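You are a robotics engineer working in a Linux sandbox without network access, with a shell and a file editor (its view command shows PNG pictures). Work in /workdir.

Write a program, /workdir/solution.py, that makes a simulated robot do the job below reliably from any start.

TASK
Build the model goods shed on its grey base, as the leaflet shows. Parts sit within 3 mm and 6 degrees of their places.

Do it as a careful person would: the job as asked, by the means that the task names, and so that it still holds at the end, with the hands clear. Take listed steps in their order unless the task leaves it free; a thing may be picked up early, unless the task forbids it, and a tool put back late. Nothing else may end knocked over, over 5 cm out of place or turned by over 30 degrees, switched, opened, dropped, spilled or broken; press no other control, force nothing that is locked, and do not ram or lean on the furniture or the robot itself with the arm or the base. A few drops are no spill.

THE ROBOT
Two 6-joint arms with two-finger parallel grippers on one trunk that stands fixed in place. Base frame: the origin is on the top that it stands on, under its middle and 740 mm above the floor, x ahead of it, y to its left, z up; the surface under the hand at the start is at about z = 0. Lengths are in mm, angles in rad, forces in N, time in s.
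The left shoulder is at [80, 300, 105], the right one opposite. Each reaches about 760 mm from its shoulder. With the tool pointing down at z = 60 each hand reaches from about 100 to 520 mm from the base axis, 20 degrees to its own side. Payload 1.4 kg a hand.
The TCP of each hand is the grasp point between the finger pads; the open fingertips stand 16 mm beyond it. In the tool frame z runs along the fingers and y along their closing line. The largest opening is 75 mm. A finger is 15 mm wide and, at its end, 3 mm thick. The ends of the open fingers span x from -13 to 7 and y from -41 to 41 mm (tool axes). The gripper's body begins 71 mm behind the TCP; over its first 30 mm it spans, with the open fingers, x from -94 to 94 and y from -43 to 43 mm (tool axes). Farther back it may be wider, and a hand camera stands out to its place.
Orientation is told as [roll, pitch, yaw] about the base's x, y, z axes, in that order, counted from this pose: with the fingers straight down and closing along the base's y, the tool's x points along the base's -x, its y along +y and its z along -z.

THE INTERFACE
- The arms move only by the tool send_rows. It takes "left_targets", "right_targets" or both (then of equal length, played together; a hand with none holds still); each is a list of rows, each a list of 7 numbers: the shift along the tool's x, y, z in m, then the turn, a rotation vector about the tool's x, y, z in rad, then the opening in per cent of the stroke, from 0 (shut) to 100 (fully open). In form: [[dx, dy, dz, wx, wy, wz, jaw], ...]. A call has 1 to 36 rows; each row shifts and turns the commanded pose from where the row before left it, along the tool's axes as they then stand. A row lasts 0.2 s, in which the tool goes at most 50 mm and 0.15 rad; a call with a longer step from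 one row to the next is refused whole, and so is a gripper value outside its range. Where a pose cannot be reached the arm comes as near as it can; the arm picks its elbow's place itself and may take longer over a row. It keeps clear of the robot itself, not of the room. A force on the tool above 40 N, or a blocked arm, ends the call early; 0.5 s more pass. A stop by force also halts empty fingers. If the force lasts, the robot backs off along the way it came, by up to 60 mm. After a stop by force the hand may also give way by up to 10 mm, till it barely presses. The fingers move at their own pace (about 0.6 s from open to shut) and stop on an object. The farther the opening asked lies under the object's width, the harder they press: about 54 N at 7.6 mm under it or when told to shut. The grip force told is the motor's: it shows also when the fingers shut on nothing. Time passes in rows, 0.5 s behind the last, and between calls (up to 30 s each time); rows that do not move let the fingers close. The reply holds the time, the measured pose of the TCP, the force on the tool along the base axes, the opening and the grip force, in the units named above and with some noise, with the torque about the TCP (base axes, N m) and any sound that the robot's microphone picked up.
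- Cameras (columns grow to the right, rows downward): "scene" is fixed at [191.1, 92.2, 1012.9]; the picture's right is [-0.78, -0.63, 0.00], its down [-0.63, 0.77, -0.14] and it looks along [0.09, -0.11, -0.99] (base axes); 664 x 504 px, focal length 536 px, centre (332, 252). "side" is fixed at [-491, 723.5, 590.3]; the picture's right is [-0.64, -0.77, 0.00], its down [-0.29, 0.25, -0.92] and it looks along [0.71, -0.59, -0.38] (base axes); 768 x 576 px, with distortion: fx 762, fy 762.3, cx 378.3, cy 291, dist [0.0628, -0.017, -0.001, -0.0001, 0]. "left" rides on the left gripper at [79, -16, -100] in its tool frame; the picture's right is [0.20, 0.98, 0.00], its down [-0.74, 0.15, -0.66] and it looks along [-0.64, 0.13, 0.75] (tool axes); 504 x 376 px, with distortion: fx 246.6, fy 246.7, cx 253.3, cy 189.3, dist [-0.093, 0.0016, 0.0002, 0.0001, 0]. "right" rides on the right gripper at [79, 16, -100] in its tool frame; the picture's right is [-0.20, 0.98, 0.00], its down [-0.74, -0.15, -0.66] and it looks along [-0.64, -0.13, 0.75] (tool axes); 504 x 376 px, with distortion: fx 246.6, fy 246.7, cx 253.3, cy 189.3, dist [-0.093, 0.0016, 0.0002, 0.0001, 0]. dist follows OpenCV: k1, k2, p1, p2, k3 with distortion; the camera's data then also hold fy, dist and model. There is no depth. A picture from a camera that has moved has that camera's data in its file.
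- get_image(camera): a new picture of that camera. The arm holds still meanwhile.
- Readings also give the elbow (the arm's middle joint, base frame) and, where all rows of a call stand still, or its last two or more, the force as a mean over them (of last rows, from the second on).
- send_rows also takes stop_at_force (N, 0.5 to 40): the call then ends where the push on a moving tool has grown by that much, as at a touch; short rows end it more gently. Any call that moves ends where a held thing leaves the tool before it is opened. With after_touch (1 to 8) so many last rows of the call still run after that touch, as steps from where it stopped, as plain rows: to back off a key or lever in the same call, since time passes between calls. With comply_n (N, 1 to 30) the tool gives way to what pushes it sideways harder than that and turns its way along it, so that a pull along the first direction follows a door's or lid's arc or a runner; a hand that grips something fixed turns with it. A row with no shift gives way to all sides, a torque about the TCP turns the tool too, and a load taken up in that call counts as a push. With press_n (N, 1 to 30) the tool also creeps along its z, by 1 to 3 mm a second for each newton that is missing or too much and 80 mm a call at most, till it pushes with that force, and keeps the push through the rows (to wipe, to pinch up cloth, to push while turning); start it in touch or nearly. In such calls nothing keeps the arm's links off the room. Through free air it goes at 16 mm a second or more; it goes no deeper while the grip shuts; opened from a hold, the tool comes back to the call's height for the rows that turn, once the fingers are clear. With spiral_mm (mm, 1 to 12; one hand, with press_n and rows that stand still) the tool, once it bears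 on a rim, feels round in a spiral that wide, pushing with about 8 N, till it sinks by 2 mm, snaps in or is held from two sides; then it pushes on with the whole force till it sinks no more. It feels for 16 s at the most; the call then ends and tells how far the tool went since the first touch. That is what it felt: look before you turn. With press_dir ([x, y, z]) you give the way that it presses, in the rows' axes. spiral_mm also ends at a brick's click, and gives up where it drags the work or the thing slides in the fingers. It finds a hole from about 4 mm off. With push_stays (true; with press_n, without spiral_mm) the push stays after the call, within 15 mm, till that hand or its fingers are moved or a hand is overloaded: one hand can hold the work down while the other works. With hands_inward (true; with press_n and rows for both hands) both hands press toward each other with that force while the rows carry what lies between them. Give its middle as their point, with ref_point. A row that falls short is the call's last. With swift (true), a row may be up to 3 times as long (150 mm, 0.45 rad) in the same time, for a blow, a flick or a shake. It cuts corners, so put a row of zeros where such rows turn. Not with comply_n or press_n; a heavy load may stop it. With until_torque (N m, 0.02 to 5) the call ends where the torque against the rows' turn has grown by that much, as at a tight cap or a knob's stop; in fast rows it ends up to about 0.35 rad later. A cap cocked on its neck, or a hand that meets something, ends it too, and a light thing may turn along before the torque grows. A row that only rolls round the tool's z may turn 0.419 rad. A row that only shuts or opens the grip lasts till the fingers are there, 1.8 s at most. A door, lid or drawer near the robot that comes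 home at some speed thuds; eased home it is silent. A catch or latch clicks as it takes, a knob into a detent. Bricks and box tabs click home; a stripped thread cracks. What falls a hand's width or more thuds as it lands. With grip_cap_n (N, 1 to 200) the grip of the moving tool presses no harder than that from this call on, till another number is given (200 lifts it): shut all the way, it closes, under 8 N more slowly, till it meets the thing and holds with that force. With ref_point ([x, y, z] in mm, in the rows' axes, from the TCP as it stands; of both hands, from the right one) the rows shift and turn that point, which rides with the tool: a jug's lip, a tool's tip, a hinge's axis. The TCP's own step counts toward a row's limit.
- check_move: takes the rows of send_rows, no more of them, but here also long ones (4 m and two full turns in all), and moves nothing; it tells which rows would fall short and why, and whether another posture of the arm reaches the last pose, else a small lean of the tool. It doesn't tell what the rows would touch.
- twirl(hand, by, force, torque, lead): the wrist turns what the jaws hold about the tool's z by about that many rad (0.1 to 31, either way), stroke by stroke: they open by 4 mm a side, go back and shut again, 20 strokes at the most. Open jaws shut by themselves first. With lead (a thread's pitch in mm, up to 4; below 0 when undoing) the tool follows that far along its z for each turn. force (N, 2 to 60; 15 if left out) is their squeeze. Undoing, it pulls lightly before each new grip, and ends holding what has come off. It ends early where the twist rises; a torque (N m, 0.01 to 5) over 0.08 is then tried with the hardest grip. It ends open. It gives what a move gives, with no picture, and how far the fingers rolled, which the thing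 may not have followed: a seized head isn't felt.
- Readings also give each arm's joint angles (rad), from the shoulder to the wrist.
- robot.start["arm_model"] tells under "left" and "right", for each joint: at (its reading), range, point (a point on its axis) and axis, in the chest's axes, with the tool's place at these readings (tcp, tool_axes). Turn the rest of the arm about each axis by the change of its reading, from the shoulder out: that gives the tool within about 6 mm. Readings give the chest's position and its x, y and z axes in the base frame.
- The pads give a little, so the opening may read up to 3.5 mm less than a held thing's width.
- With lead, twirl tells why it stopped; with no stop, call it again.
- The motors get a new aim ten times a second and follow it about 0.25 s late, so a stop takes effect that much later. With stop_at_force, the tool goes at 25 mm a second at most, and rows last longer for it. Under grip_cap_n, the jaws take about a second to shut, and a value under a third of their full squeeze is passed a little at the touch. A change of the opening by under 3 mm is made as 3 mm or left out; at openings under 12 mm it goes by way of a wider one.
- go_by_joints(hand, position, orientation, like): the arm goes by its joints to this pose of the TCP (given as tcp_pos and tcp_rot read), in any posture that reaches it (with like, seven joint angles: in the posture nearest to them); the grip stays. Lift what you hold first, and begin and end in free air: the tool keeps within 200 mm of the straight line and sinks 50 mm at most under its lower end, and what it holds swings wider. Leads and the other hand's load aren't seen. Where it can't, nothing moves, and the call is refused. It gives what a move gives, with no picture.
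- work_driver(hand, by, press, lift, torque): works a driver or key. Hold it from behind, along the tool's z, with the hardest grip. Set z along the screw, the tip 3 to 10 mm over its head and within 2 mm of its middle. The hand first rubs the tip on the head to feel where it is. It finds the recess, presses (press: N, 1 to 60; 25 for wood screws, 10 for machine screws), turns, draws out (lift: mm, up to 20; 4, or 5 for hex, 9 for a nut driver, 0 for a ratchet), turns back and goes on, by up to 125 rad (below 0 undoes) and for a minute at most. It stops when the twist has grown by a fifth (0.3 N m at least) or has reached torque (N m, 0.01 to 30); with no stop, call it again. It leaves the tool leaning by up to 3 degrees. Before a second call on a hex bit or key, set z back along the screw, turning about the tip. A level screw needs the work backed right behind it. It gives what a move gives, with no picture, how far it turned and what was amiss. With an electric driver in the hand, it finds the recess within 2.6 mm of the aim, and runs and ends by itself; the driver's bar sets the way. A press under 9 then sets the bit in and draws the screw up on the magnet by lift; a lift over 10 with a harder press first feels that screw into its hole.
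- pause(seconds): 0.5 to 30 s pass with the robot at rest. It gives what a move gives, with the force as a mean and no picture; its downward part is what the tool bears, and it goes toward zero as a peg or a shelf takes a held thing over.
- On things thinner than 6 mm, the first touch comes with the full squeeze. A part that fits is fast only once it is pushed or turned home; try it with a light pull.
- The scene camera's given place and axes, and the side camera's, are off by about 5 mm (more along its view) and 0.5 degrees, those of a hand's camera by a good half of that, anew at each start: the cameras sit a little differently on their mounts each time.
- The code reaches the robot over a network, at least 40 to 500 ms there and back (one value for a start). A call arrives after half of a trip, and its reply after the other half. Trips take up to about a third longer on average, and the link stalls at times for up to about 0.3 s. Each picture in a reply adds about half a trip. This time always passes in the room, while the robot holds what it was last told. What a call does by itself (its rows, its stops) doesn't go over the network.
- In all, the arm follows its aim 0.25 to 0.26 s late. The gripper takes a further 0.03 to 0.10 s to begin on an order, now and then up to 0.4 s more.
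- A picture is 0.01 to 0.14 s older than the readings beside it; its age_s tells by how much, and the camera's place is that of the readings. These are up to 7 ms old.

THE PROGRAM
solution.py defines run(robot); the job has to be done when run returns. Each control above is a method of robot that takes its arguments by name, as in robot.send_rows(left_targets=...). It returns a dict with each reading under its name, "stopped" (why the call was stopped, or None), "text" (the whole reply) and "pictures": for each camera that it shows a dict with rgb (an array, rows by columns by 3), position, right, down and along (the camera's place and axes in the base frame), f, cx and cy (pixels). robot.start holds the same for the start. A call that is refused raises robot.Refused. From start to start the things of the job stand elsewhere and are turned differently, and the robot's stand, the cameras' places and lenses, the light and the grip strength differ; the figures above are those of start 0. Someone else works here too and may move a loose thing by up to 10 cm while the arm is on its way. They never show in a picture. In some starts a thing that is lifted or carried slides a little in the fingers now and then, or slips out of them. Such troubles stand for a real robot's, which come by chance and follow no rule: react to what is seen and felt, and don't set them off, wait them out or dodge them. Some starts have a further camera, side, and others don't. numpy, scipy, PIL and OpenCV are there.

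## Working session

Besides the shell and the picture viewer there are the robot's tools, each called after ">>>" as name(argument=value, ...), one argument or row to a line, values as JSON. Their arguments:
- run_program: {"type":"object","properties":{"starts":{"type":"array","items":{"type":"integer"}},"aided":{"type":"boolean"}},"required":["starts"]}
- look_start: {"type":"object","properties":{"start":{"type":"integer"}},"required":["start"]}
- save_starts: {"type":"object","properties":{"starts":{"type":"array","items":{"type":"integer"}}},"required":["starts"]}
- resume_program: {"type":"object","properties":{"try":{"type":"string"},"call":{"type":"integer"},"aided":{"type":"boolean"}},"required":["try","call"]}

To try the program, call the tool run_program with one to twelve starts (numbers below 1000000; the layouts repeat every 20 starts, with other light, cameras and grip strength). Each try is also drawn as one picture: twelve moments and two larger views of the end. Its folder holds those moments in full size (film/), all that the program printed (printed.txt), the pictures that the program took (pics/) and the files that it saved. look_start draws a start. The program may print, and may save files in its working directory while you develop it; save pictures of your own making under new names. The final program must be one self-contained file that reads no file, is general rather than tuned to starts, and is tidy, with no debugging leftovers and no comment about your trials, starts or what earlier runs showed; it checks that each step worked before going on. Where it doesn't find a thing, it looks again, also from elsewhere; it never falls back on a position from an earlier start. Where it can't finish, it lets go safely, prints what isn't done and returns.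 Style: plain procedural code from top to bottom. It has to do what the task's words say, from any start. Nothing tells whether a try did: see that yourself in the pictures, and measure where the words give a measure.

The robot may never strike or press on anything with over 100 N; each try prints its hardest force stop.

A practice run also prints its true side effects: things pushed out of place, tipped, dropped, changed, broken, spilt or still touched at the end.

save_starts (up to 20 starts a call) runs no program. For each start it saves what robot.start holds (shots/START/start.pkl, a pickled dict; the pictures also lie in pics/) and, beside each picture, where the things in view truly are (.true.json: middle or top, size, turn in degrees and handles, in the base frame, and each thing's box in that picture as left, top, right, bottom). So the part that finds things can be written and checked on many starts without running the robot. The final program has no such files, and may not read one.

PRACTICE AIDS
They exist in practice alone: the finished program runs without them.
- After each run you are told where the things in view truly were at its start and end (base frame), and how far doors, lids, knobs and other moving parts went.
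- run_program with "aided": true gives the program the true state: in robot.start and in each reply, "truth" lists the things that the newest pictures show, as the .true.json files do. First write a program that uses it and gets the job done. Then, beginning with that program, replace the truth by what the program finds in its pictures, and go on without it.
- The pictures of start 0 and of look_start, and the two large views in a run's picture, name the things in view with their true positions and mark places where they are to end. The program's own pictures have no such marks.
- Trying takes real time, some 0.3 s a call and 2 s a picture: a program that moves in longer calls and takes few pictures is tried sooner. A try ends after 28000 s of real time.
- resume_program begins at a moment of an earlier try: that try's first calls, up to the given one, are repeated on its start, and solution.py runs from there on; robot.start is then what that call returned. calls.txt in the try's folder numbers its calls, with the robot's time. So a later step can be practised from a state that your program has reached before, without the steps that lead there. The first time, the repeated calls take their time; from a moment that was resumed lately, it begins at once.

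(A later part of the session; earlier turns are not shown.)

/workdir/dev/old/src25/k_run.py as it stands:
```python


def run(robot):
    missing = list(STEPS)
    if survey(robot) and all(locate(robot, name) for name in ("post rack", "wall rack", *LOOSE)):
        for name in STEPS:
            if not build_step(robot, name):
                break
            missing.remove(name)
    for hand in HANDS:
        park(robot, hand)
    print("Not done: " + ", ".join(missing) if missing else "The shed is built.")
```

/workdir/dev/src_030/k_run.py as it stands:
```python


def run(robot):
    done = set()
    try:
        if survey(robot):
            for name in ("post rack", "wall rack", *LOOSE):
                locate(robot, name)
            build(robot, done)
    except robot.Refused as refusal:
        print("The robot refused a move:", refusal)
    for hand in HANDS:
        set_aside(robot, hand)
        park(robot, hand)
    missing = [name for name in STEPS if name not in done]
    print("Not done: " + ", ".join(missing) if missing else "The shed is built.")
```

```bash
cd /workdir; cat dev/src/j_build.py dev/src/k_run.py
```

```text
# ---------------------------------------------------------------- taking and setting parts

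GRIP_FORCE = 50.0
CLOSING = spread(0.2, 3.0, 0.2, 3.0, 0.2, 3.0)
BUMPED = spread(0.5, 0.5, 0.02, 0.01, 0.01, 0.3)
DRAGGED = spread(1.2, 0.3, 0.1, 0.05, 0.05, 0.2)
PRESSED = spread(1.0, 1.0, 1.5, 0.4, 0.4, 0.2)
RELEASED = spread(0.7, 0.7, 1.0, 1.2, 1.2, 1.2)
# How far off a part may be along its x and y and still enter its seat, if it is not a wall.
PLAY = {"post": (0.5, 0.5), "beam": (9.0, 0.6), "roof": (9.0, 3.0), "chimney": (0.7, 0.7), "vent": (0.6, 0.5),
        "barrel": (0.6, 0.6), "pot": (0.9, 0.9)}
SLIDING = ("beam", "roof")  # nothing centres these along the shed
# Ways into a seat, as the height over the rim, the shift and the lean in degrees. A wall dips one
# corner into its groove and is pushed over to that side, so that the other corner clears its post.
STRAIGHT = [(height, 0, 0) for height in (5, 4, 1.5, -1, -4, -6.5, -9)]
CORNER_FIRST = [(5, -0.9, 6), (3, -0.9, 6), (0.5, -0.9, 6), (-2, -0.9, 6), (-4.5, -0.9, 6), (-4.5, -0.9, 6), (-4.5, 0.5, 6),
                (-4.5, 0.5, 6), (-7.5, 0.5, 5.5), (-10, 0.4, 3), (-12, 0, 0)]


def holds(hand):
    return ARMS[hand]["held"] is not None


def rise(robot, hand, height):
    """Lifts the hand straight up by this much, or as far as the joints and the things above it allow."""
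    path = line(hand, where(hand), at(z=height) @ where(hand), 9.0)
    free = clearance(hand, np.nan_to_num([ARMS[hand]["q"], *path]), [ARMS[hand]["opening"]], obstacles(hand))
    usable = (room_in_joints(hand, path) > -0.01) & (free[1:] > min(free[0], 2) - 2.5)
    if not usable.all(): say("  rise cut", round(height), int(np.cumprod(usable).sum()), len(usable), free.min().round(1))
    return follow(robot, hand, path[np.cumprod(usable).astype(bool)], free=False)


def relax(robot, hand):
    """Takes the push off the arm without moving it."""
    arm = ARMS[hand]
    arm["side"] = np.zeros(6)
    send_aims(robot, hand, [arm["read"] + arm["bias"]], 1)


def approach(robot, hand, name, grasp, height, within):
    """Brings the open hand to this height over its grasp, looking and correcting till it is about that near."""
    for patience in (1.0, 1.2, 1.7, 2.3, 3.0):
        goal = at(z=height) @ where(name) @ grasp
        say("  approach", round(height), six(offset(where(hand), goal)), six(doubt(name, hand)))
        if length(goal[:3, 3] - where(hand)[:3, 3]) < within * patience:
            return True
        moved = go_straight(robot, hand, goal)
        if not (look(robot, hand, name if height else None) and moved) or where(hand)[2, 3] > goal[2, 3] + 12:
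            break
    return False


def take(robot, hand, name, grasp, width):
    """Picks a part up. True if the fingers have closed on it."""
    arm, grip, lift = ARMS[hand], hand + " grip", headroom(name, where(name), grasp)
    arm.update(jaw=width + JAW_ROOM, width=width)
    if not (travel(robot, hand, joints_at(hand, at(z=lift) @ where(name) @ grasp)) and look(robot, hand, name)
            and approach(robot, hand, name, grasp, lift, 3.5)):
        return False
    lying, tight = lean_of(where(name)) > 45 * DEG, width + JAW_ROOM > STROKE
    near = (not tight or approach(robot, hand, name, grasp, 10, 1.2)) and approach(robot, hand, name, grasp, 0, 1.5)
    if near:
        if lying:
            go_straight(robot, hand, at(z=-2.5) @ where(name) @ grasp, free=False)
        relax(robot, hand)
        set_jaws(robot, hand, 0, grip_cap_n=GRIP_FORCE)
        send_aims(robot, hand, [], 4)
    say("  opening", arm["opening"], width)
    if not (near and width - 4 < arm["opening"] < width + 2):
        set_jaws(robot, hand, width + JAW_ROOM)
        rise(robot, hand, lift)
        FRAMES[name]["sure"] = False
        return False
    if FRAMES[name]["parent"]:
        loosen(FRAMES[name]["parent"], BUMPED)
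    put(grip, grasp, np.zeros((6, 6)), name)
    hang(grip, hand)
    put(name, inverse(grasp), np.zeros((6, 6)), grip)
    loosen(grip, CLOSING)
    settle(grip, np.eye(4), (30, 0.15, 30, 0.3, 30, 0.4), hand)
    say("  grip", six(offset(np.eye(4), FRAMES[grip]["T"])), six(doubt(grip, hand)))
    arm["held"] = name
    rise(robot, hand, max(30, 100 - where(name)[2, 3]))
    return True


def insert(robot, hand, name, support, seat, entry):
    """Brings the held part down into its seat; where it meets the rim, lifts it and aims where
    the seat is likeliest to be after all. True if it has gone in."""
    form, slides = FRAMES[name]["form"], support and name in SLIDING

    def joints(path, side, aside=(0, 0)):
        """The joint angles along a path of the part's lower corner on this side."""
        heights, shifts, leans = np.array(path, float).T
        corner = side * form["high"][0]
        part = at(corner + side * shifts + aside[0], aside[1], yaw=0 * shifts) @ turn("y", side * leans * DEG) @ at(x=-corner)
        above = at(z=np.maximum(entry + heights, -4), yaw=0 * heights)
        return joints_at(hand, above @ pose_of((support, seat)) @ part @ inverse(where(name, hand)))

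    def height():
        return (apply(where(name), form["outline"]) - apply(pose_of((support, seat)), form["outline"]))[:, 2].max()

    def watch():
        seen = holds(hand) and look(robot, hand, support, may_hide=True)
        say("  seen", seen, six(offset(seat, where(name, support))), round(height(), 1), doubt(name, support)[:3], "grip", six(offset(np.eye(4), FRAMES[hand + " grip"]["T"])))
        return seen

    def lower(path):
        """Returns how high the part has stopped, by the readings or the picture, whichever says higher; None if unseen."""
        follow(robot, hand, path, free=False)
        say("  lowered, by readings", six(offset(seat, where(name, support))), round(height(), 1), aim, side)
        felt = height()
        loosen(hand, PRESSED)
        for thing in lineage(support):
            loosen(thing, DRAGGED if thing in SLIDING else BUMPED)
        seen = watch()
        loosen(hand, PRESSED)
        return max(felt, height()) if seen else None

    near = 1 if where(hand + " camera", name)[0, 3] > 0 else -1
    sides = (near, -near, 0) if support and name in RACK_SLOTS else (0,)
    side = max(sides, key=lambda side: min(room_in_joints(hand, joints(CORNER_FIRST, side)).min(), 0.02))
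    path = CORNER_FIRST if side else STRAIGHT
    asides = np.array(list(itertools.product((0, -12, 12), repeat=2)))
    hovers = np.array([joints([(gap, *path[0][1:]) for gap in (30, 20, 10)], side, aside) for aside in asides])
    free = clearance(hand, np.nan_to_num(hovers), [ARMS[hand]["width"]], obstacles(hand), load_of(hand))
    worth = 1000 * np.minimum(room_in_joints(hand, hovers), 0.02) + np.minimum(free, 18) - 0.3 * length(asides)[:, None]
    if not (travel(robot, hand, hovers.reshape(-1, 6)[worth.argmax()]) and watch()):
        return False
    entered, play = max(entry / 2, entry - 4.5), PLAY.get(kind_of(name), (2.0, 1.0) if side else (0.6, 2.0))
    aims = np.array(list(itertools.product(np.linspace(-2, 2, 17), repeat=2)))
    hits = np.exp(-np.square((aims[:, None] - aims) / np.hypot(play, 0.5)).sum(2))
    chances, drift = (1 + np.square(aims / 0.9).sum(1)) ** -2, np.zeros(2)
    for attempt in range(10):
        aim = aims[(hits @ chances).argmax()] - drift
        follow(robot, hand, np.linspace(ARMS[hand]["q"], joints(path, side, aim)[0], 5)[1:])
        stop = lower(joints(path, side, aim)[1:]) if watch() else None
        for _ in range(2):
            if stop is not None and 3 < stop < entered:
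                heights = np.linspace(height() - entry, -4 - entry, int(abs(height()) / 6) + 2)[1:]
                stop = lower(joints([(z, 0, 0) for z in heights], 0, aim))
        if stop is None or attempt and height() > entry + 9:
            say("NOTE unseen or blocked", name, attempt + 1, stop)
            return False
        landed = offset(seat, where(name, support))[:2]
        if stop < min(3.5 + 0.3 * attempt, entry / 2) and not (slides and abs(landed[0]) > 0.9 + 0.2 * attempt):
            say("TAPS", name, attempt + 1)
            return True
        drift = np.clip(drift + 0.4 * (landed - aim - drift), -2.5, 2.5)
        chances *= 1 - 0.8 * (stop > entered) * np.exp(-np.square((aims - landed) / play).sum(1))
        loosen(hand + " grip", 2 * CREEP)
        rise(robot, hand, entry + 12 - height())
    return False


def let_go(robot, hand, support):
    """Opens the fingers, leaves the part on this support, lifts the hand off it and looks at it.
    A finger that lies under the part is drawn out first."""
    arm = ARMS[hand]
    name = arm["held"]
    relax(robot, hand)
    hang(name, support)
    loosen(name, RELEASED)
    arm["held"] = None
    set_jaws(robot, hand, arm["width"] + JAW_ROOM)
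    if abs(where(hand)[2, 1]) > 0.5:
        go_straight(robot, hand, where(hand) @ at(z=-40), free=False)
    rise(robot, hand, headroom(name, where(name), where(hand, name)))
    look(robot, hand, name)


def deliver(robot, hand, place):
    """Sets the held part into this place and lets it go; where that fails, lifts it clear again."""
    name = ARMS[hand]["held"]
    if insert(robot, hand, name, *place):
        let_go(robot, hand, place[0])
    elif holds(hand):
        SETBACKS[hand].append(pose_of(place) @ where(hand, name))
        rise(robot, hand, max(place[2] + 10 + pose_of(place)[2, 3] - where(name)[2, 3], 5))


def set_aside(robot, hand):
    """Puts down what the hand holds, in a spare place or else on whatever is below it."""
    for _ in range(4):
        if holds(hand):
            say("NOTE aside", ARMS[hand]["held"])
            deliver(robot, hand, spare_place(hand, ARMS[hand]["held"]))
    if holds(hand):
        path = line(hand, where(hand), at(z=-300) @ where(hand), 3.0)
        free = clearance(hand, path, [ARMS[hand]["width"]], obstacles(hand), load_of(hand)) > 0
        follow(robot, hand, path[np.cumprod(free).astype(bool)], free=False)
        let_go(robot, hand, None)


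def move_part(robot, name, goal):
    """Makes one move of a part toward its goal. One that does not go in is put down for a new grasp."""
    move = plan_move(name, goal)
    if not move:
        return
    hand, grasp, width, place = move
    tool = where(name) @ grasp
    if take(robot, hand, name, grasp, width):
        deliver(robot, hand, place)
        set_aside(robot, hand)
    else:
        SETBACKS[hand].append(tool)


# ---------------------------------------------------------------- the job

# The leaflet's steps: each part with what it sits on, its seat there, and how far above the seat it enters.
STEPS = {
    **{f"post {number}": ("base", at(x, y, 5), 13) for number, (x, y) in enumerate(SOCKETS, 1)},
    "partition": ("base", at(-10, 0, DECK, np.pi / 2), 61.5),
    "gable 1": ("base", at(-78, 0, DECK, np.pi / 2), 61.5),
    "gable 2": ("base", at(58, 0, DECK, np.pi / 2), 61.5),
    "plain": ("base", at(-44, 40, DECK), 61.5),
    "window 1": ("base", at(24, 40, DECK), 61.5),
    "door": ("base", at(-44, -40, DECK), 61.5),
    "window 2": ("base", at(24, -40, DECK), 61.5),
    "beam": ("base", at(-10, 0, 98), 12),
    "roof": ("base", at(-10, 0, 75), 12),
    "chimney": ("roof", at(50, 0, 43.2), 9),
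    "vent": ("roof", at(-47, 0, 43.2), 9),
    "barrel": ("base", at(85, -36, 12.2), 5.8),
    "pot": ("chimney", at(0, 0, 36), 5.7),
}


def nearest_seat(name):
    support, seat, _ = STEPS[name]
    return min(seat @ symmetries(name), key=lambda T: length(offset(T, where(name, support))[3:]))


def seated(name, slack=2.1):
    """Whether the part has been seen in its seat; one that can slide there may be off along the shed by this slack."""
    miss = offset(nearest_seat(name), where(name, STEPS[name][0]))
    return (FRAMES[name]["sure"] and name in things() and abs(miss[0]) < (slack if name in SLIDING else 3.2) and abs(miss[1]) < 3.2
            and -5 < miss[2] < 3.2 and length(miss[3:5]) < 5.5 * DEG and (abs(miss[5]) < 5.5 * DEG or len(symmetries(name)) > 4))


def build_step(robot, name):
    """Sets one part, in several moves if need be. True if it has been seen in its seat."""
    support, slack = STEPS[name][0], 2.1
    for moves in range(12):
        if not all(FRAMES[thing]["sure"] or locate(robot, thing) for thing in (support, name)):
            break
        if name not in RACKED and FRAMES[name]["parent"] == support:
            gauge(robot, name, support)
        say("  seated?", name, FRAMES[name]["sure"], six(offset(nearest_seat(name), where(name, support))), six(doubt(name, support)))
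        if seated(name, slack):
            hang(name, support)
            along, about = 5 if name in SLIDING else 0.5, 1.5 if len(symmetries(name)) < 5 else 30
            settle(name, nearest_seat(name), (along, 0.5, 0.4, 0.4, 0.4, about), support)
            return True
        if FRAMES[name]["sure"]:
            move_part(robot, name, STEPS[name])
            slack = min(1.3 + 0.2 * moves, 2.1)
    return False


def undone():
    """The parts that do not show in their seats, in the leaflet's order, apart from those that the roof covers."""
    names = list(STEPS)
    return [name for name in names[names.index("roof") if FRAMES["roof"]["parent"] else 0:] if not seated(name)]


def build(robot):
    """Takes up the first step that is undone till none is, and then checks that the roof has not slid meanwhile."""
    for _ in range(3 * len(STEPS)):
        name = (undone() + ["roof"])[0]
        checkpoint(robot, name)
        if not build_step(robot, name) or name == "roof" and not undone():
            return


def run(robot):
    if not survey(robot):
        print("Not done: the kit is not to be seen.")
        return
    try:
        for name in ("post rack", "wall rack", *LOOSE):
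            locate(robot, name)
        build(robot)
    except robot.Refused as refusal:
        print("The robot refused a move:", refusal)
    for hand in HANDS:
        set_aside(robot, hand)
        park(robot, hand)
    print("Not done: " + ", ".join(undone()) if undone() else "The shed is built.")
```

```bash
cd /workdir; cat dev/src/a_math.py dev/src/b_shapes.py dev/src/c_parts.py dev/src/d_map.py
```

```text
"""Builds the model goods shed as its leaflet shows. Lengths are in mm, angles in rad.

The fixed camera finds the parts. The hand cameras then fit solid models of the parts to the
edges in their pictures, which tells where the hand, the held part and its seat truly are.
"""
import itertools

import cv2
import numpy as np
from scipy.spatial import ConvexHull
from scipy.spatial.transform import Rotation

DEG = np.pi / 180
RANDOM = np.random.default_rng(1)


# ---------------------------------------------------------------- poses

def rotation(vector):
    return cv2.Rodrigues(np.asarray(vector, float))[0]


def rotation_vector(R):
    return Rotation.from_matrix(R).as_rotvec()


def pose(R, p=(0, 0, 0)):
    T = np.zeros(np.shape(R)[:-2] + (4, 4))
    T[..., :3, :3], T[..., :3, 3], T[..., 3, 3] = R, p, 1
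    return T


def turn(axis, angles):
    """The poses that are turned by these angles about the axis "x", "y" or "z"."""
    i, j = {"x": (1, 2), "y": (2, 0), "z": (0, 1)}[axis]
    T = np.zeros(np.shape(angles) + (4, 4)) + np.eye(4)
    T[..., i, i] = T[..., j, j] = np.cos(angles)
    T[..., j, i], T[..., i, j] = np.sin(angles), -np.sin(angles)
    return T


def at(x=0.0, y=0.0, z=0.0, yaw=0.0):
    T = turn("z", yaw)
    T[..., 0, 3], T[..., 1, 3], T[..., 2, 3] = x, y, z
    return T


def inverse(T):
    return np.linalg.inv(T)


def apply(T, points):
    return np.asarray(points, float) @ np.swapaxes(T[..., :3, :3], -1, -2) + T[..., None, :3, 3]


def nudge(six):
    """The pose of a shift and a turn."""
    return pose(rotation(six[3:]), six[:3])


def offset(A, B):
    """The shift and turn that lead from pose A to pose B, in the axes of A."""
    D = inverse(A) @ B
    return np.r_[D[:3, 3], rotation_vector(D[:3, :3])]


def yaw_of(T):
    return np.arctan2(T[1, 0] - T[0, 1], T[0, 0] + T[1, 1])


def lean_of(T):
    return np.arccos(np.clip(T[2, 2], -1, 1))


def spread(x, y, z, roll, pitch, yaw):
    """The covariance of a pose, from deviations in mm and degrees."""
    return np.diag(np.square([x, y, z, roll * DEG, pitch * DEG, yaw * DEG]))


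def length(v):
    return np.linalg.norm(v, axis=-1)


def unit(v):
    return v / np.maximum(length(v), 1e-9)[..., None]


# ---------------------------------------------------------------- solid models

# The usual colour of each paint on a face that looks up, and on an upright face.
PAINTS = {
    "table": ((224, 184, 154), (224, 184, 154)),
    "mat": ((105, 110, 76), (105, 110, 76)),
    "stone": ((170, 137, 114), (54, 37, 22)),
    "hole": ((76, 56, 42), (36, 24, 16)),
    "step": ((222, 175, 129), (120, 85, 55)),
    "rack": ((152, 100, 53), (71, 38, 11)),
    "post": ((58, 31, 19), (48, 23, 12)),
    "brick": ((150, 58, 34), (92, 28, 12)),
    "cream": ((203, 157, 118), (122, 87, 53)),
    "green": ((70, 72, 36), (40, 38, 12)),
    "pane": ((90, 62, 44), (62, 39, 24)),
    "beam": ((148, 93, 46), (52, 24, 5)),
    "slate": ((75, 61, 56), (44, 31, 26)),
    "ridge": ((169, 69, 32), (98, 26, 8)),
    "lead": ((102, 79, 68), (58, 39, 29)),
    "zinc": ((190, 150, 120), (120, 89, 62)),
    "lid": ((88, 72, 68), (60, 46, 42)),
    "flue": ((128, 90, 56), (90, 60, 35)),
    "soot": ((72, 38, 24), (40, 22, 12)),
    "clay": ((195, 92, 40), (107, 36, 7)),
    "blue": ((75, 83, 99), (36, 36, 45)),
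    "paper": ((202, 166, 139), (202, 166, 139)),
    "print": ((132, 101, 79), (132, 101, 79)),
    "ink": ((70, 49, 37), (70, 49, 37)),
    "finger": ((52, 36, 27), (46, 31, 22)),
}
PAINT_NAMES = list(PAINTS)
PAINT_COLOURS = np.array(list(PAINTS.values()), float)


def solid(points, paint):
    """The convex solid round these points."""
    points = np.array(points, float)
    hull = ConvexHull(points)
    planes = hull.equations[np.unique(hull.equations.round(4) + 0.0, axis=0, return_index=True)[1]]
    corners = points[hull.vertices]
    lies_on = np.abs(corners @ planes[:, :3].T + planes[:, 3]) < 0.02
    edges = [(corners[i], corners[j]) for i, j in itertools.combinations(range(len(corners)), 2)
             if (lies_on[i] & lies_on[j]).sum() > 1]
    bounds = np.c_[np.r_[np.eye(3), -np.eye(3)], np.r_[-corners.max(0), corners.min(0)]]
    faces = np.c_[points[hull.simplices].reshape(-1, 9), hull.equations[:, :3], np.full(len(hull.simplices), PAINT_NAMES.index(paint))]
    return {"planes": planes, "paint": PAINT_NAMES.index(paint), "edges": edges, "corners": corners, "faces": faces,
            "fence": np.unique(np.r_[planes, bounds].round(4) + 0.0, axis=0)}


def box(xs, ys, zs, paint):
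    return solid(list(itertools.product(xs, ys, zs)), paint)


def stack(levels, paint):
    """The solid round level oblongs on the z axis, each given by its length, width and height."""
    return solid([(a * x / 2, b * y / 2, z) for x, y, z in levels for a in (-1, 1) for b in (-1, 1)], paint)


def block(x, y, zs, paint):
    """A box of this length and width, centred on the z axis."""
    return stack([(x, y, z) for z in zs], paint)


def drum(radius, zs, paint, chamfer=0.0, sides=20):
    rings = {(radius - chamfer, zs[0]), (radius, zs[0] + chamfer), (radius, zs[1])}
    return solid([(r * np.cos(a), r * np.sin(a), z) for a in np.arange(sides) * 2 * np.pi / sides for r, z in rings], paint)


def prism(xs, section, paint):
    """A section in y and z, mirrored in y and drawn out along x."""
    return solid([(x, side * y, z) for x in xs for y, z in section for side in (-1, 1)], paint)


def plate(outline, thickness, paint):
    """An outline in x and z, made thick along y."""
    return solid([(x, y, z) for x, z in outline for y in (-thickness / 2, thickness / 2)], paint)


def pierced(xs, ys, zs, holes, floor, paint, floor_paint="hole"):
    """A slab with oblong holes (x0, x1, y0, y1) that reach down to the floor, as boxes."""
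    solids = [box(xs, ys, (zs[0], floor), paint)]
    cuts = sorted({*ys, *(y for hole in holes for y in hole[2:])})
    for y0, y1 in zip(cuts, cuts[1:]):
        gaps = sorted(x for hole in holes if hole[2] <= y0 < hole[3] for x in hole[:2])
        ends = [xs[0], *gaps, xs[1]]
        solids += [box(span, (y0, y1), (floor, zs[1]), paint) for span in zip(ends[::2], ends[1::2])]
    return solids + [box(hole[:2], hole[2:], (floor, floor + 0.05), floor_paint) for hole in holes]


def along_edges(solids, pitch):
    """Points strewn along the edges of solids, each with its edge's direction and number."""
    strewn = []
    for number, (a, b) in enumerate(edge for s in solids for edge in s["edges"]):
        count = int(length(b - a) / pitch + 0.3)
        strewn += [(*(a + (b - a) * (k + 0.5) / count), *unit(b - a), number) for k in range(count)]
    return np.reshape(strewn, (-1, 7))


def over_faces(solids, count=1500):
    """Points strewn evenly over the faces of solids, each with its face's normal and paint."""
    faces = np.concatenate([s["faces"] for s in solids])
    areas = length(np.cross(faces[:, 3:6] - faces[:, :3], faces[:, 6:9] - faces[:, :3]))
    faces = RANDOM.choice(faces, count, p=areas / areas.sum())
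    return np.c_[np.einsum("nk,nkc->nc", RANDOM.dirichlet((1, 1, 1), count), faces[:, :9].reshape(-1, 3, 3)), faces[:, 9:]]


def shape(solids, hulls=None, pitch=1.5, above=-1e3):
    """Packs solids for ray casting and for fitting their edges above this height.
    The hulls are plainer solids to keep clear of."""
    width = max(len(s["planes"]) for s in solids)
    planes = np.tile([0, 0, 0, -1.0], (len(solids), width, 1))
    for i, s in enumerate(solids):
        planes[i, :len(s["planes"])] = s["planes"]

    def outside(points):
        return (np.einsum("nc,skc->nsk", points, planes[..., :3]) + planes[..., 3]).max(2).min(1) > -0.02

    strewn, skin = along_edges(solids, pitch), over_faces(solids)
    strewn, skin = strewn[outside(strewn[:, :3]) & (strewn[:, 2] > above)], skin[outside(skin[:, :3] + 0.04 * skin[:, 3:6])]
    corners = np.concatenate([s["corners"] for s in solids])
    low, high = corners.min(0), corners.max(0)
    hulls = [box(*zip(low, high), "lead")] if hulls is None else hulls
    return {"planes": planes, "paints": np.array([s["paint"] for s in solids]), "strewn": strewn, "skin": skin,
            "low": low, "high": high, "hulls": [s["fence"] for s in hulls], "pieces": [s["fence"] for s in solids],
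            "outline": np.concatenate([along_edges(hulls, 16.0)[:, :3], *(s["corners"] for s in hulls)])}


# ---------------------------------------------------------------- the kit

FINGER_SECTIONS = [(13.7, 7, -4, -0.3, 2.5), (0.2, 7.5, -15.8, -0.5, 4.5), (-13.5, 7.5, -27.9, 0.3, 7),
                   (-57.7, 7.6, -68.0, 3.2, 25.0), (-62.0, 7.6, -90.0, 3.2, 25.0)]  # z, front, back, inside, outside
SOCKETS = [(x, y) for x in (-78, -10, 58) for y in (-40, 40)]
RACK_HOLES = [(x, y) for x in (25, -25) for y in (48, 0, -48)]
RACK_SLOTS = {"door": (-69, -48), "window 1": (-23, -48), "window 2": (23, -48), "plain": (69, -48),
              "partition": (-69, 42), "gable 1": (0, 42), "gable 2": (69, 42)}
RACKED = {**{f"post {number}": ("post rack", at(*hole, 4)) for number, hole in enumerate(RACK_HOLES, 1)},
          **{name: ("wall rack", at(*slot, 4, np.pi / 2)) for name, slot in RACK_SLOTS.items()}}
LOOSE = ("base", "roof", "beam", "chimney", "barrel", "vent", "pot")
DECK = 18.0


def finger(side):
    solids = [solid([(x, side * y, z) for z, *xy in pair for x in xy[:2] for y in xy[2:]], "finger")
              for pair in zip(FINGER_SECTIONS, FINGER_SECTIONS[1:])]
    return shape(solids + [box((-90, 9), sorted((-60 * side, 25 * side)), (-100, -60), "finger")], above=-45)


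def oblongs(middles, x_size, y_size):
    return [(x - x_size / 2, x + x_size / 2, y - y_size / 2, y + y_size / 2) for x, y in middles]


def base():
    slab = pierced((-101.9, 101.9), (-61.9, 61.9), (0, DECK), oblongs(SOCKETS, 16.7, 16.7), 5, "stone")
    step = box((-63.9, -24.2), (-57.9, -48.7), (DECK, 20), "step")
    return shape([*slab, step], [block(204, 124, (0, DECK), "stone")], above=1)


def wall_rack():
    slots = list(RACK_SLOTS.values())
    return shape(pierced((-81.9, 81.9), (-85, 85), (0, 13.7), oblongs(slots[:4], 7.6, 61.1) + oblongs(slots[4:], 7.6, 73.3), 4, "rack"))


def post():
    ribs = [(3.5, 14), (3.5, 70), (5, 74.5)]
    solids = [block(16, 16, (0, 14), "post"), stack([(8.6, 8.6, 14), (8.6, 8.6, 70), (7.8, 7.8, 74.5)], "post")]
    return shape(solids + [solid([(a * x, b * y, z) for w, z in ribs for x in (w, 8) for y in (w, 8)], "post")
                           for a in (-1, 1) for b in (-1, 1)])


def panel(*joinery):
    return shape([block(58.8, 5.5, (0, 61), "cream"), block(55.9, 5.6, (0, 59.2), "brick"), *joinery])


def notched(half, eaves, peak, notch, floor, thickness, paint):
    """The solids of a gable-shaped plate with a notch in its peak."""
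    wall = [(side * x, z) for x, z in ((half, 0), (half, eaves), (notch, floor)) for side in (-1, 1)]
    horns = [[(side * half, eaves), (side * notch, peak), (side * notch, eaves)] for side in (-1, 1)]
    return [plate(outline, thickness, paint) for outline in (wall, *horns)]


def gable(thickness, *facing):
    hull = plate([(side * x, z) for x, z in ((35.5, 0), (35.5, 71.3), (5.5, 92.2)) for side in (-1, 1)], 6, "cream")
    return shape([*notched(35.4, 71.2, 92.2, 5.5, 80, thickness, "cream"), *facing], [hull])


def roof():
    slopes = [solid([(x, a * y, z) for x in (-82, 82) for y, z in ((56.2, 4.2), (54, 0), (0, 43.1), (0, 39.7))], "slate") for a in (-1, 1)]
    ridge = [prism(xs, ((6, 39.1), (6, 47.8), (3.2, 50.3)), "ridge") for xs in ((-82, -62), (-36, 36), (62, 82))]
    collars = [part for x, dx, dy in ((-47, 14.9, 10.9), (50, 13.9, 13.9))
               for part in pierced((x - dx, x + dx), (-dy, dy), (34, 52.1), oblongs([(x, 0)], 2 * dx - 6.7, 2 * dy - 6.7), 43.2, "lead", "lead")]
    hulls = [prism((-82, 82), ((56, 0), (56, 3), (0, 42)), "slate"), block(164, 12, (38, 50), "ridge")]
    return shape(slopes + ridge + collars, hulls + [box((x - 14, x + 14), (-14, 14), (34, 52), "lead") for x in (-49, 49)])


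def leaflet():
    def patch(ys, heights, proud, paint):
        return solid(apply(turn("y", 30 * DEG), list(itertools.product((-proud, 1), ys, heights))), paint)

    sketches = [patch((y - 30, y + 30), (h - 18, h + 18), 0.1, "print") for y in (-150, -50, 50, 150) for h in (38, 125, 213)]
    return shape([patch((-211, 211), (0, 303), 0, "paper"), patch((-196, -106), (18, 72), 0.2, "ink"),
                  patch((-85, -10), (22, 72), 0.2, "ink"), *sketches],
                 [plate([(-6, 0), (146, 266), (250, 0)], 434, "paper")], pitch=50.0)


FINGERS = {side: finger(side) for side in (-1, 1)}
FORMS = {
    "mat": shape([block(326, 640, (0.4, 0.7), "mat")], pitch=4.0),
    "leaflet": leaflet(),
    "base": base(),
    "post rack": shape(pierced((-41.9, 41.9), (-67.8, 67.8), (0, 13.7), oblongs(RACK_HOLES, 18.1, 18.1), 4, "rack")),
    "wall rack": wall_rack(),
    "post": post(),
    "plain": panel(),
    "window": panel(block(26.3, 5.9, (25.2, 49.7), "pane"), block(29, 9.7, (22.7, 25.2), "cream")),
    "door": panel(block(30.1, 6.4, (0, 42.5), "green"), block(33.9, 11.4, (42.5, 47), "cream")),
    "gable": gable(5.5, *notched(34, 70.1, 89.7, 5.7, 76.7, 5.6, "brick")),
    "partition": gable(5.85),
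    "beam": shape([prism((-76, 76), ((5, 0), (5, 11.4), (0, 15)), "beam")]),
    "roof": roof(),
    "chimney": shape([stack([(17.9, 17.9, 0), (19.8, 19.8, 1), (19.8, 19.8, 8.9)], "cream"), block(19.8, 19.8, (8.9, 32.8), "brick"),
                      block(21.8, 21.8, (32.8, 41.7), "cream"), drum(6.4, (41.7, 41.75), "flue")]),
    "vent": shape([stack([(19.6, 11.9, 0), (22, 14.3, 1.2), (22, 14.3, 24.5)], "zinc"), {**block(18.3, 14.4, (10.3, 21.1), "pane"), "edges": []},
                   stack([(25.4, 16.9, 24.5), (11, 0, 31)], "lid")]),
    "barrel": shape([drum(10.7, (0, 29.8), "blue", 1.0)]),
    "pot": shape([drum(6.05, (0, 20), "clay", 1.5), drum(6.7, (20, 22), "clay"), {**drum(4.2, (22, 22.05), "soot"), "edges": []}]),
}
# In how many ways each kind of thing looks the same when it is turned about its upright axis, if not in two.
WAYS = {"post": 4, "chimney": 4, "barrel": 36, "pot": 18, "roof": 1, "base": 1, "wall rack": 1}


def kind_of(name):
    return name.rstrip(" 0123456789")


def symmetries(name):
    ways = WAYS.get(kind_of(name), 2)
    return turn("z", np.arange(ways) * 2 * np.pi / ways)


# ---------------------------------------------------------------- the map

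# Every thing, arm and camera is a frame with a pose in its parent. COV tells how sure all these
# poses are: each frame has six rows in it, and so has each set of an arm's joint errors.
FRAMES = {}
COV = np.zeros((330, 330))


def put(name, T, cov, parent=None, form=None):
    """Enters a frame anew, forgetting what was known of its pose."""
    frame = FRAMES.setdefault(name, {"rows": slice(6 * len(FRAMES), 6 * len(FRAMES) + 6), "form": form})
    rows = frame["rows"]
    frame.update(T=T, parent=parent, gain=np.eye(len(COV))[rows], errors=np.zeros(6), absent=False, sure=False)
    COV[rows, :] = COV[:, rows] = 0
    COV[rows, rows] = cov


def loosen(name, cov):
    rows = FRAMES[name]["rows"]
    COV[rows, rows] += cov


def lineage(name):
    return [name] + lineage(FRAMES[name]["parent"]) if name else []


def where(name, seen_from=None):
    frame = FRAMES[name]
    T = where(frame["parent"]) @ frame["T"] if frame["parent"] else frame["T"]
    return inverse(where(seen_from)) @ T if seen_from else T


def things():
    return [name for name, frame in FRAMES.items() if frame["form"] and not any(FRAMES[other]["absent"] for other in lineage(name))]


def family(name):
    """A thing and all that stands on it."""
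    return [other for other in things() if name in lineage(other)]


def scenery():
    """The things that do not ride on a hand."""
    return [name for name in things() if not set(lineage(name)) & set(HANDS)]


def rates(name, seen_from=None):
    """How the pose of a frame, as seen from another, changes with each row of the map."""
    total = np.zeros((6, len(COV)))
    for other in set(lineage(name)) ^ set(lineage(seen_from)):
        X = where(name, other)
        back = X[:3, :3].T
        carried = np.block([[back, back @ np.cross(np.eye(3), X[:3, 3]).T], [np.zeros((3, 3)), back]])
        total += (1 if other in lineage(name) else -1) * carried @ FRAMES[other]["gain"]
    return total


def doubt(name, seen_from=None):
    """The deviations of the pose of a frame, as seen from another."""
    A = rates(name, seen_from)
    return np.sqrt(np.diag(A @ COV @ A.T))


def hang(name, parent):
    """From now on the frame moves with this parent."""
    A, rows = rates(name, parent), FRAMES[name]["rows"]
    COV[rows, :] = A @ COV
    COV[:, rows] = COV @ A.T
    FRAMES[name].update(T=where(name, parent), parent=parent)


def correct(step):
    """Nudges all frames and joint errors by their rows of this step."""
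    for frame in FRAMES.values():
        frame["T"] = frame["T"] @ nudge(step[frame["rows"]])
        frame["errors"] = frame["errors"] + step[frame["rows"]]
    for hand in HANDS:
        place_arm(hand)


def learn(A, misses, cov):
    """Takes in that the quantities with the rates A are larger by these misses than mapped."""
    gain = COV @ A.T @ np.linalg.inv(A @ COV @ A.T + cov)
    COV[:] -= gain @ A @ COV
    COV[:] = (COV + COV.T) / 2
    correct(gain @ misses)


def settle(name, T, deviations, seen_from=None):
    """Takes in that a frame has this pose, within these deviations in its own axes."""
    learn(rates(name, seen_from), offset(where(name, seen_from), T), spread(*deviations))


def remember():
    return COV.copy(), {name: dict(frame) for name, frame in FRAMES.items()}


def recall(memory):
    COV[:] = memory[0]
    for name, frame in memory[1].items():
        FRAMES[name].update(frame)
```

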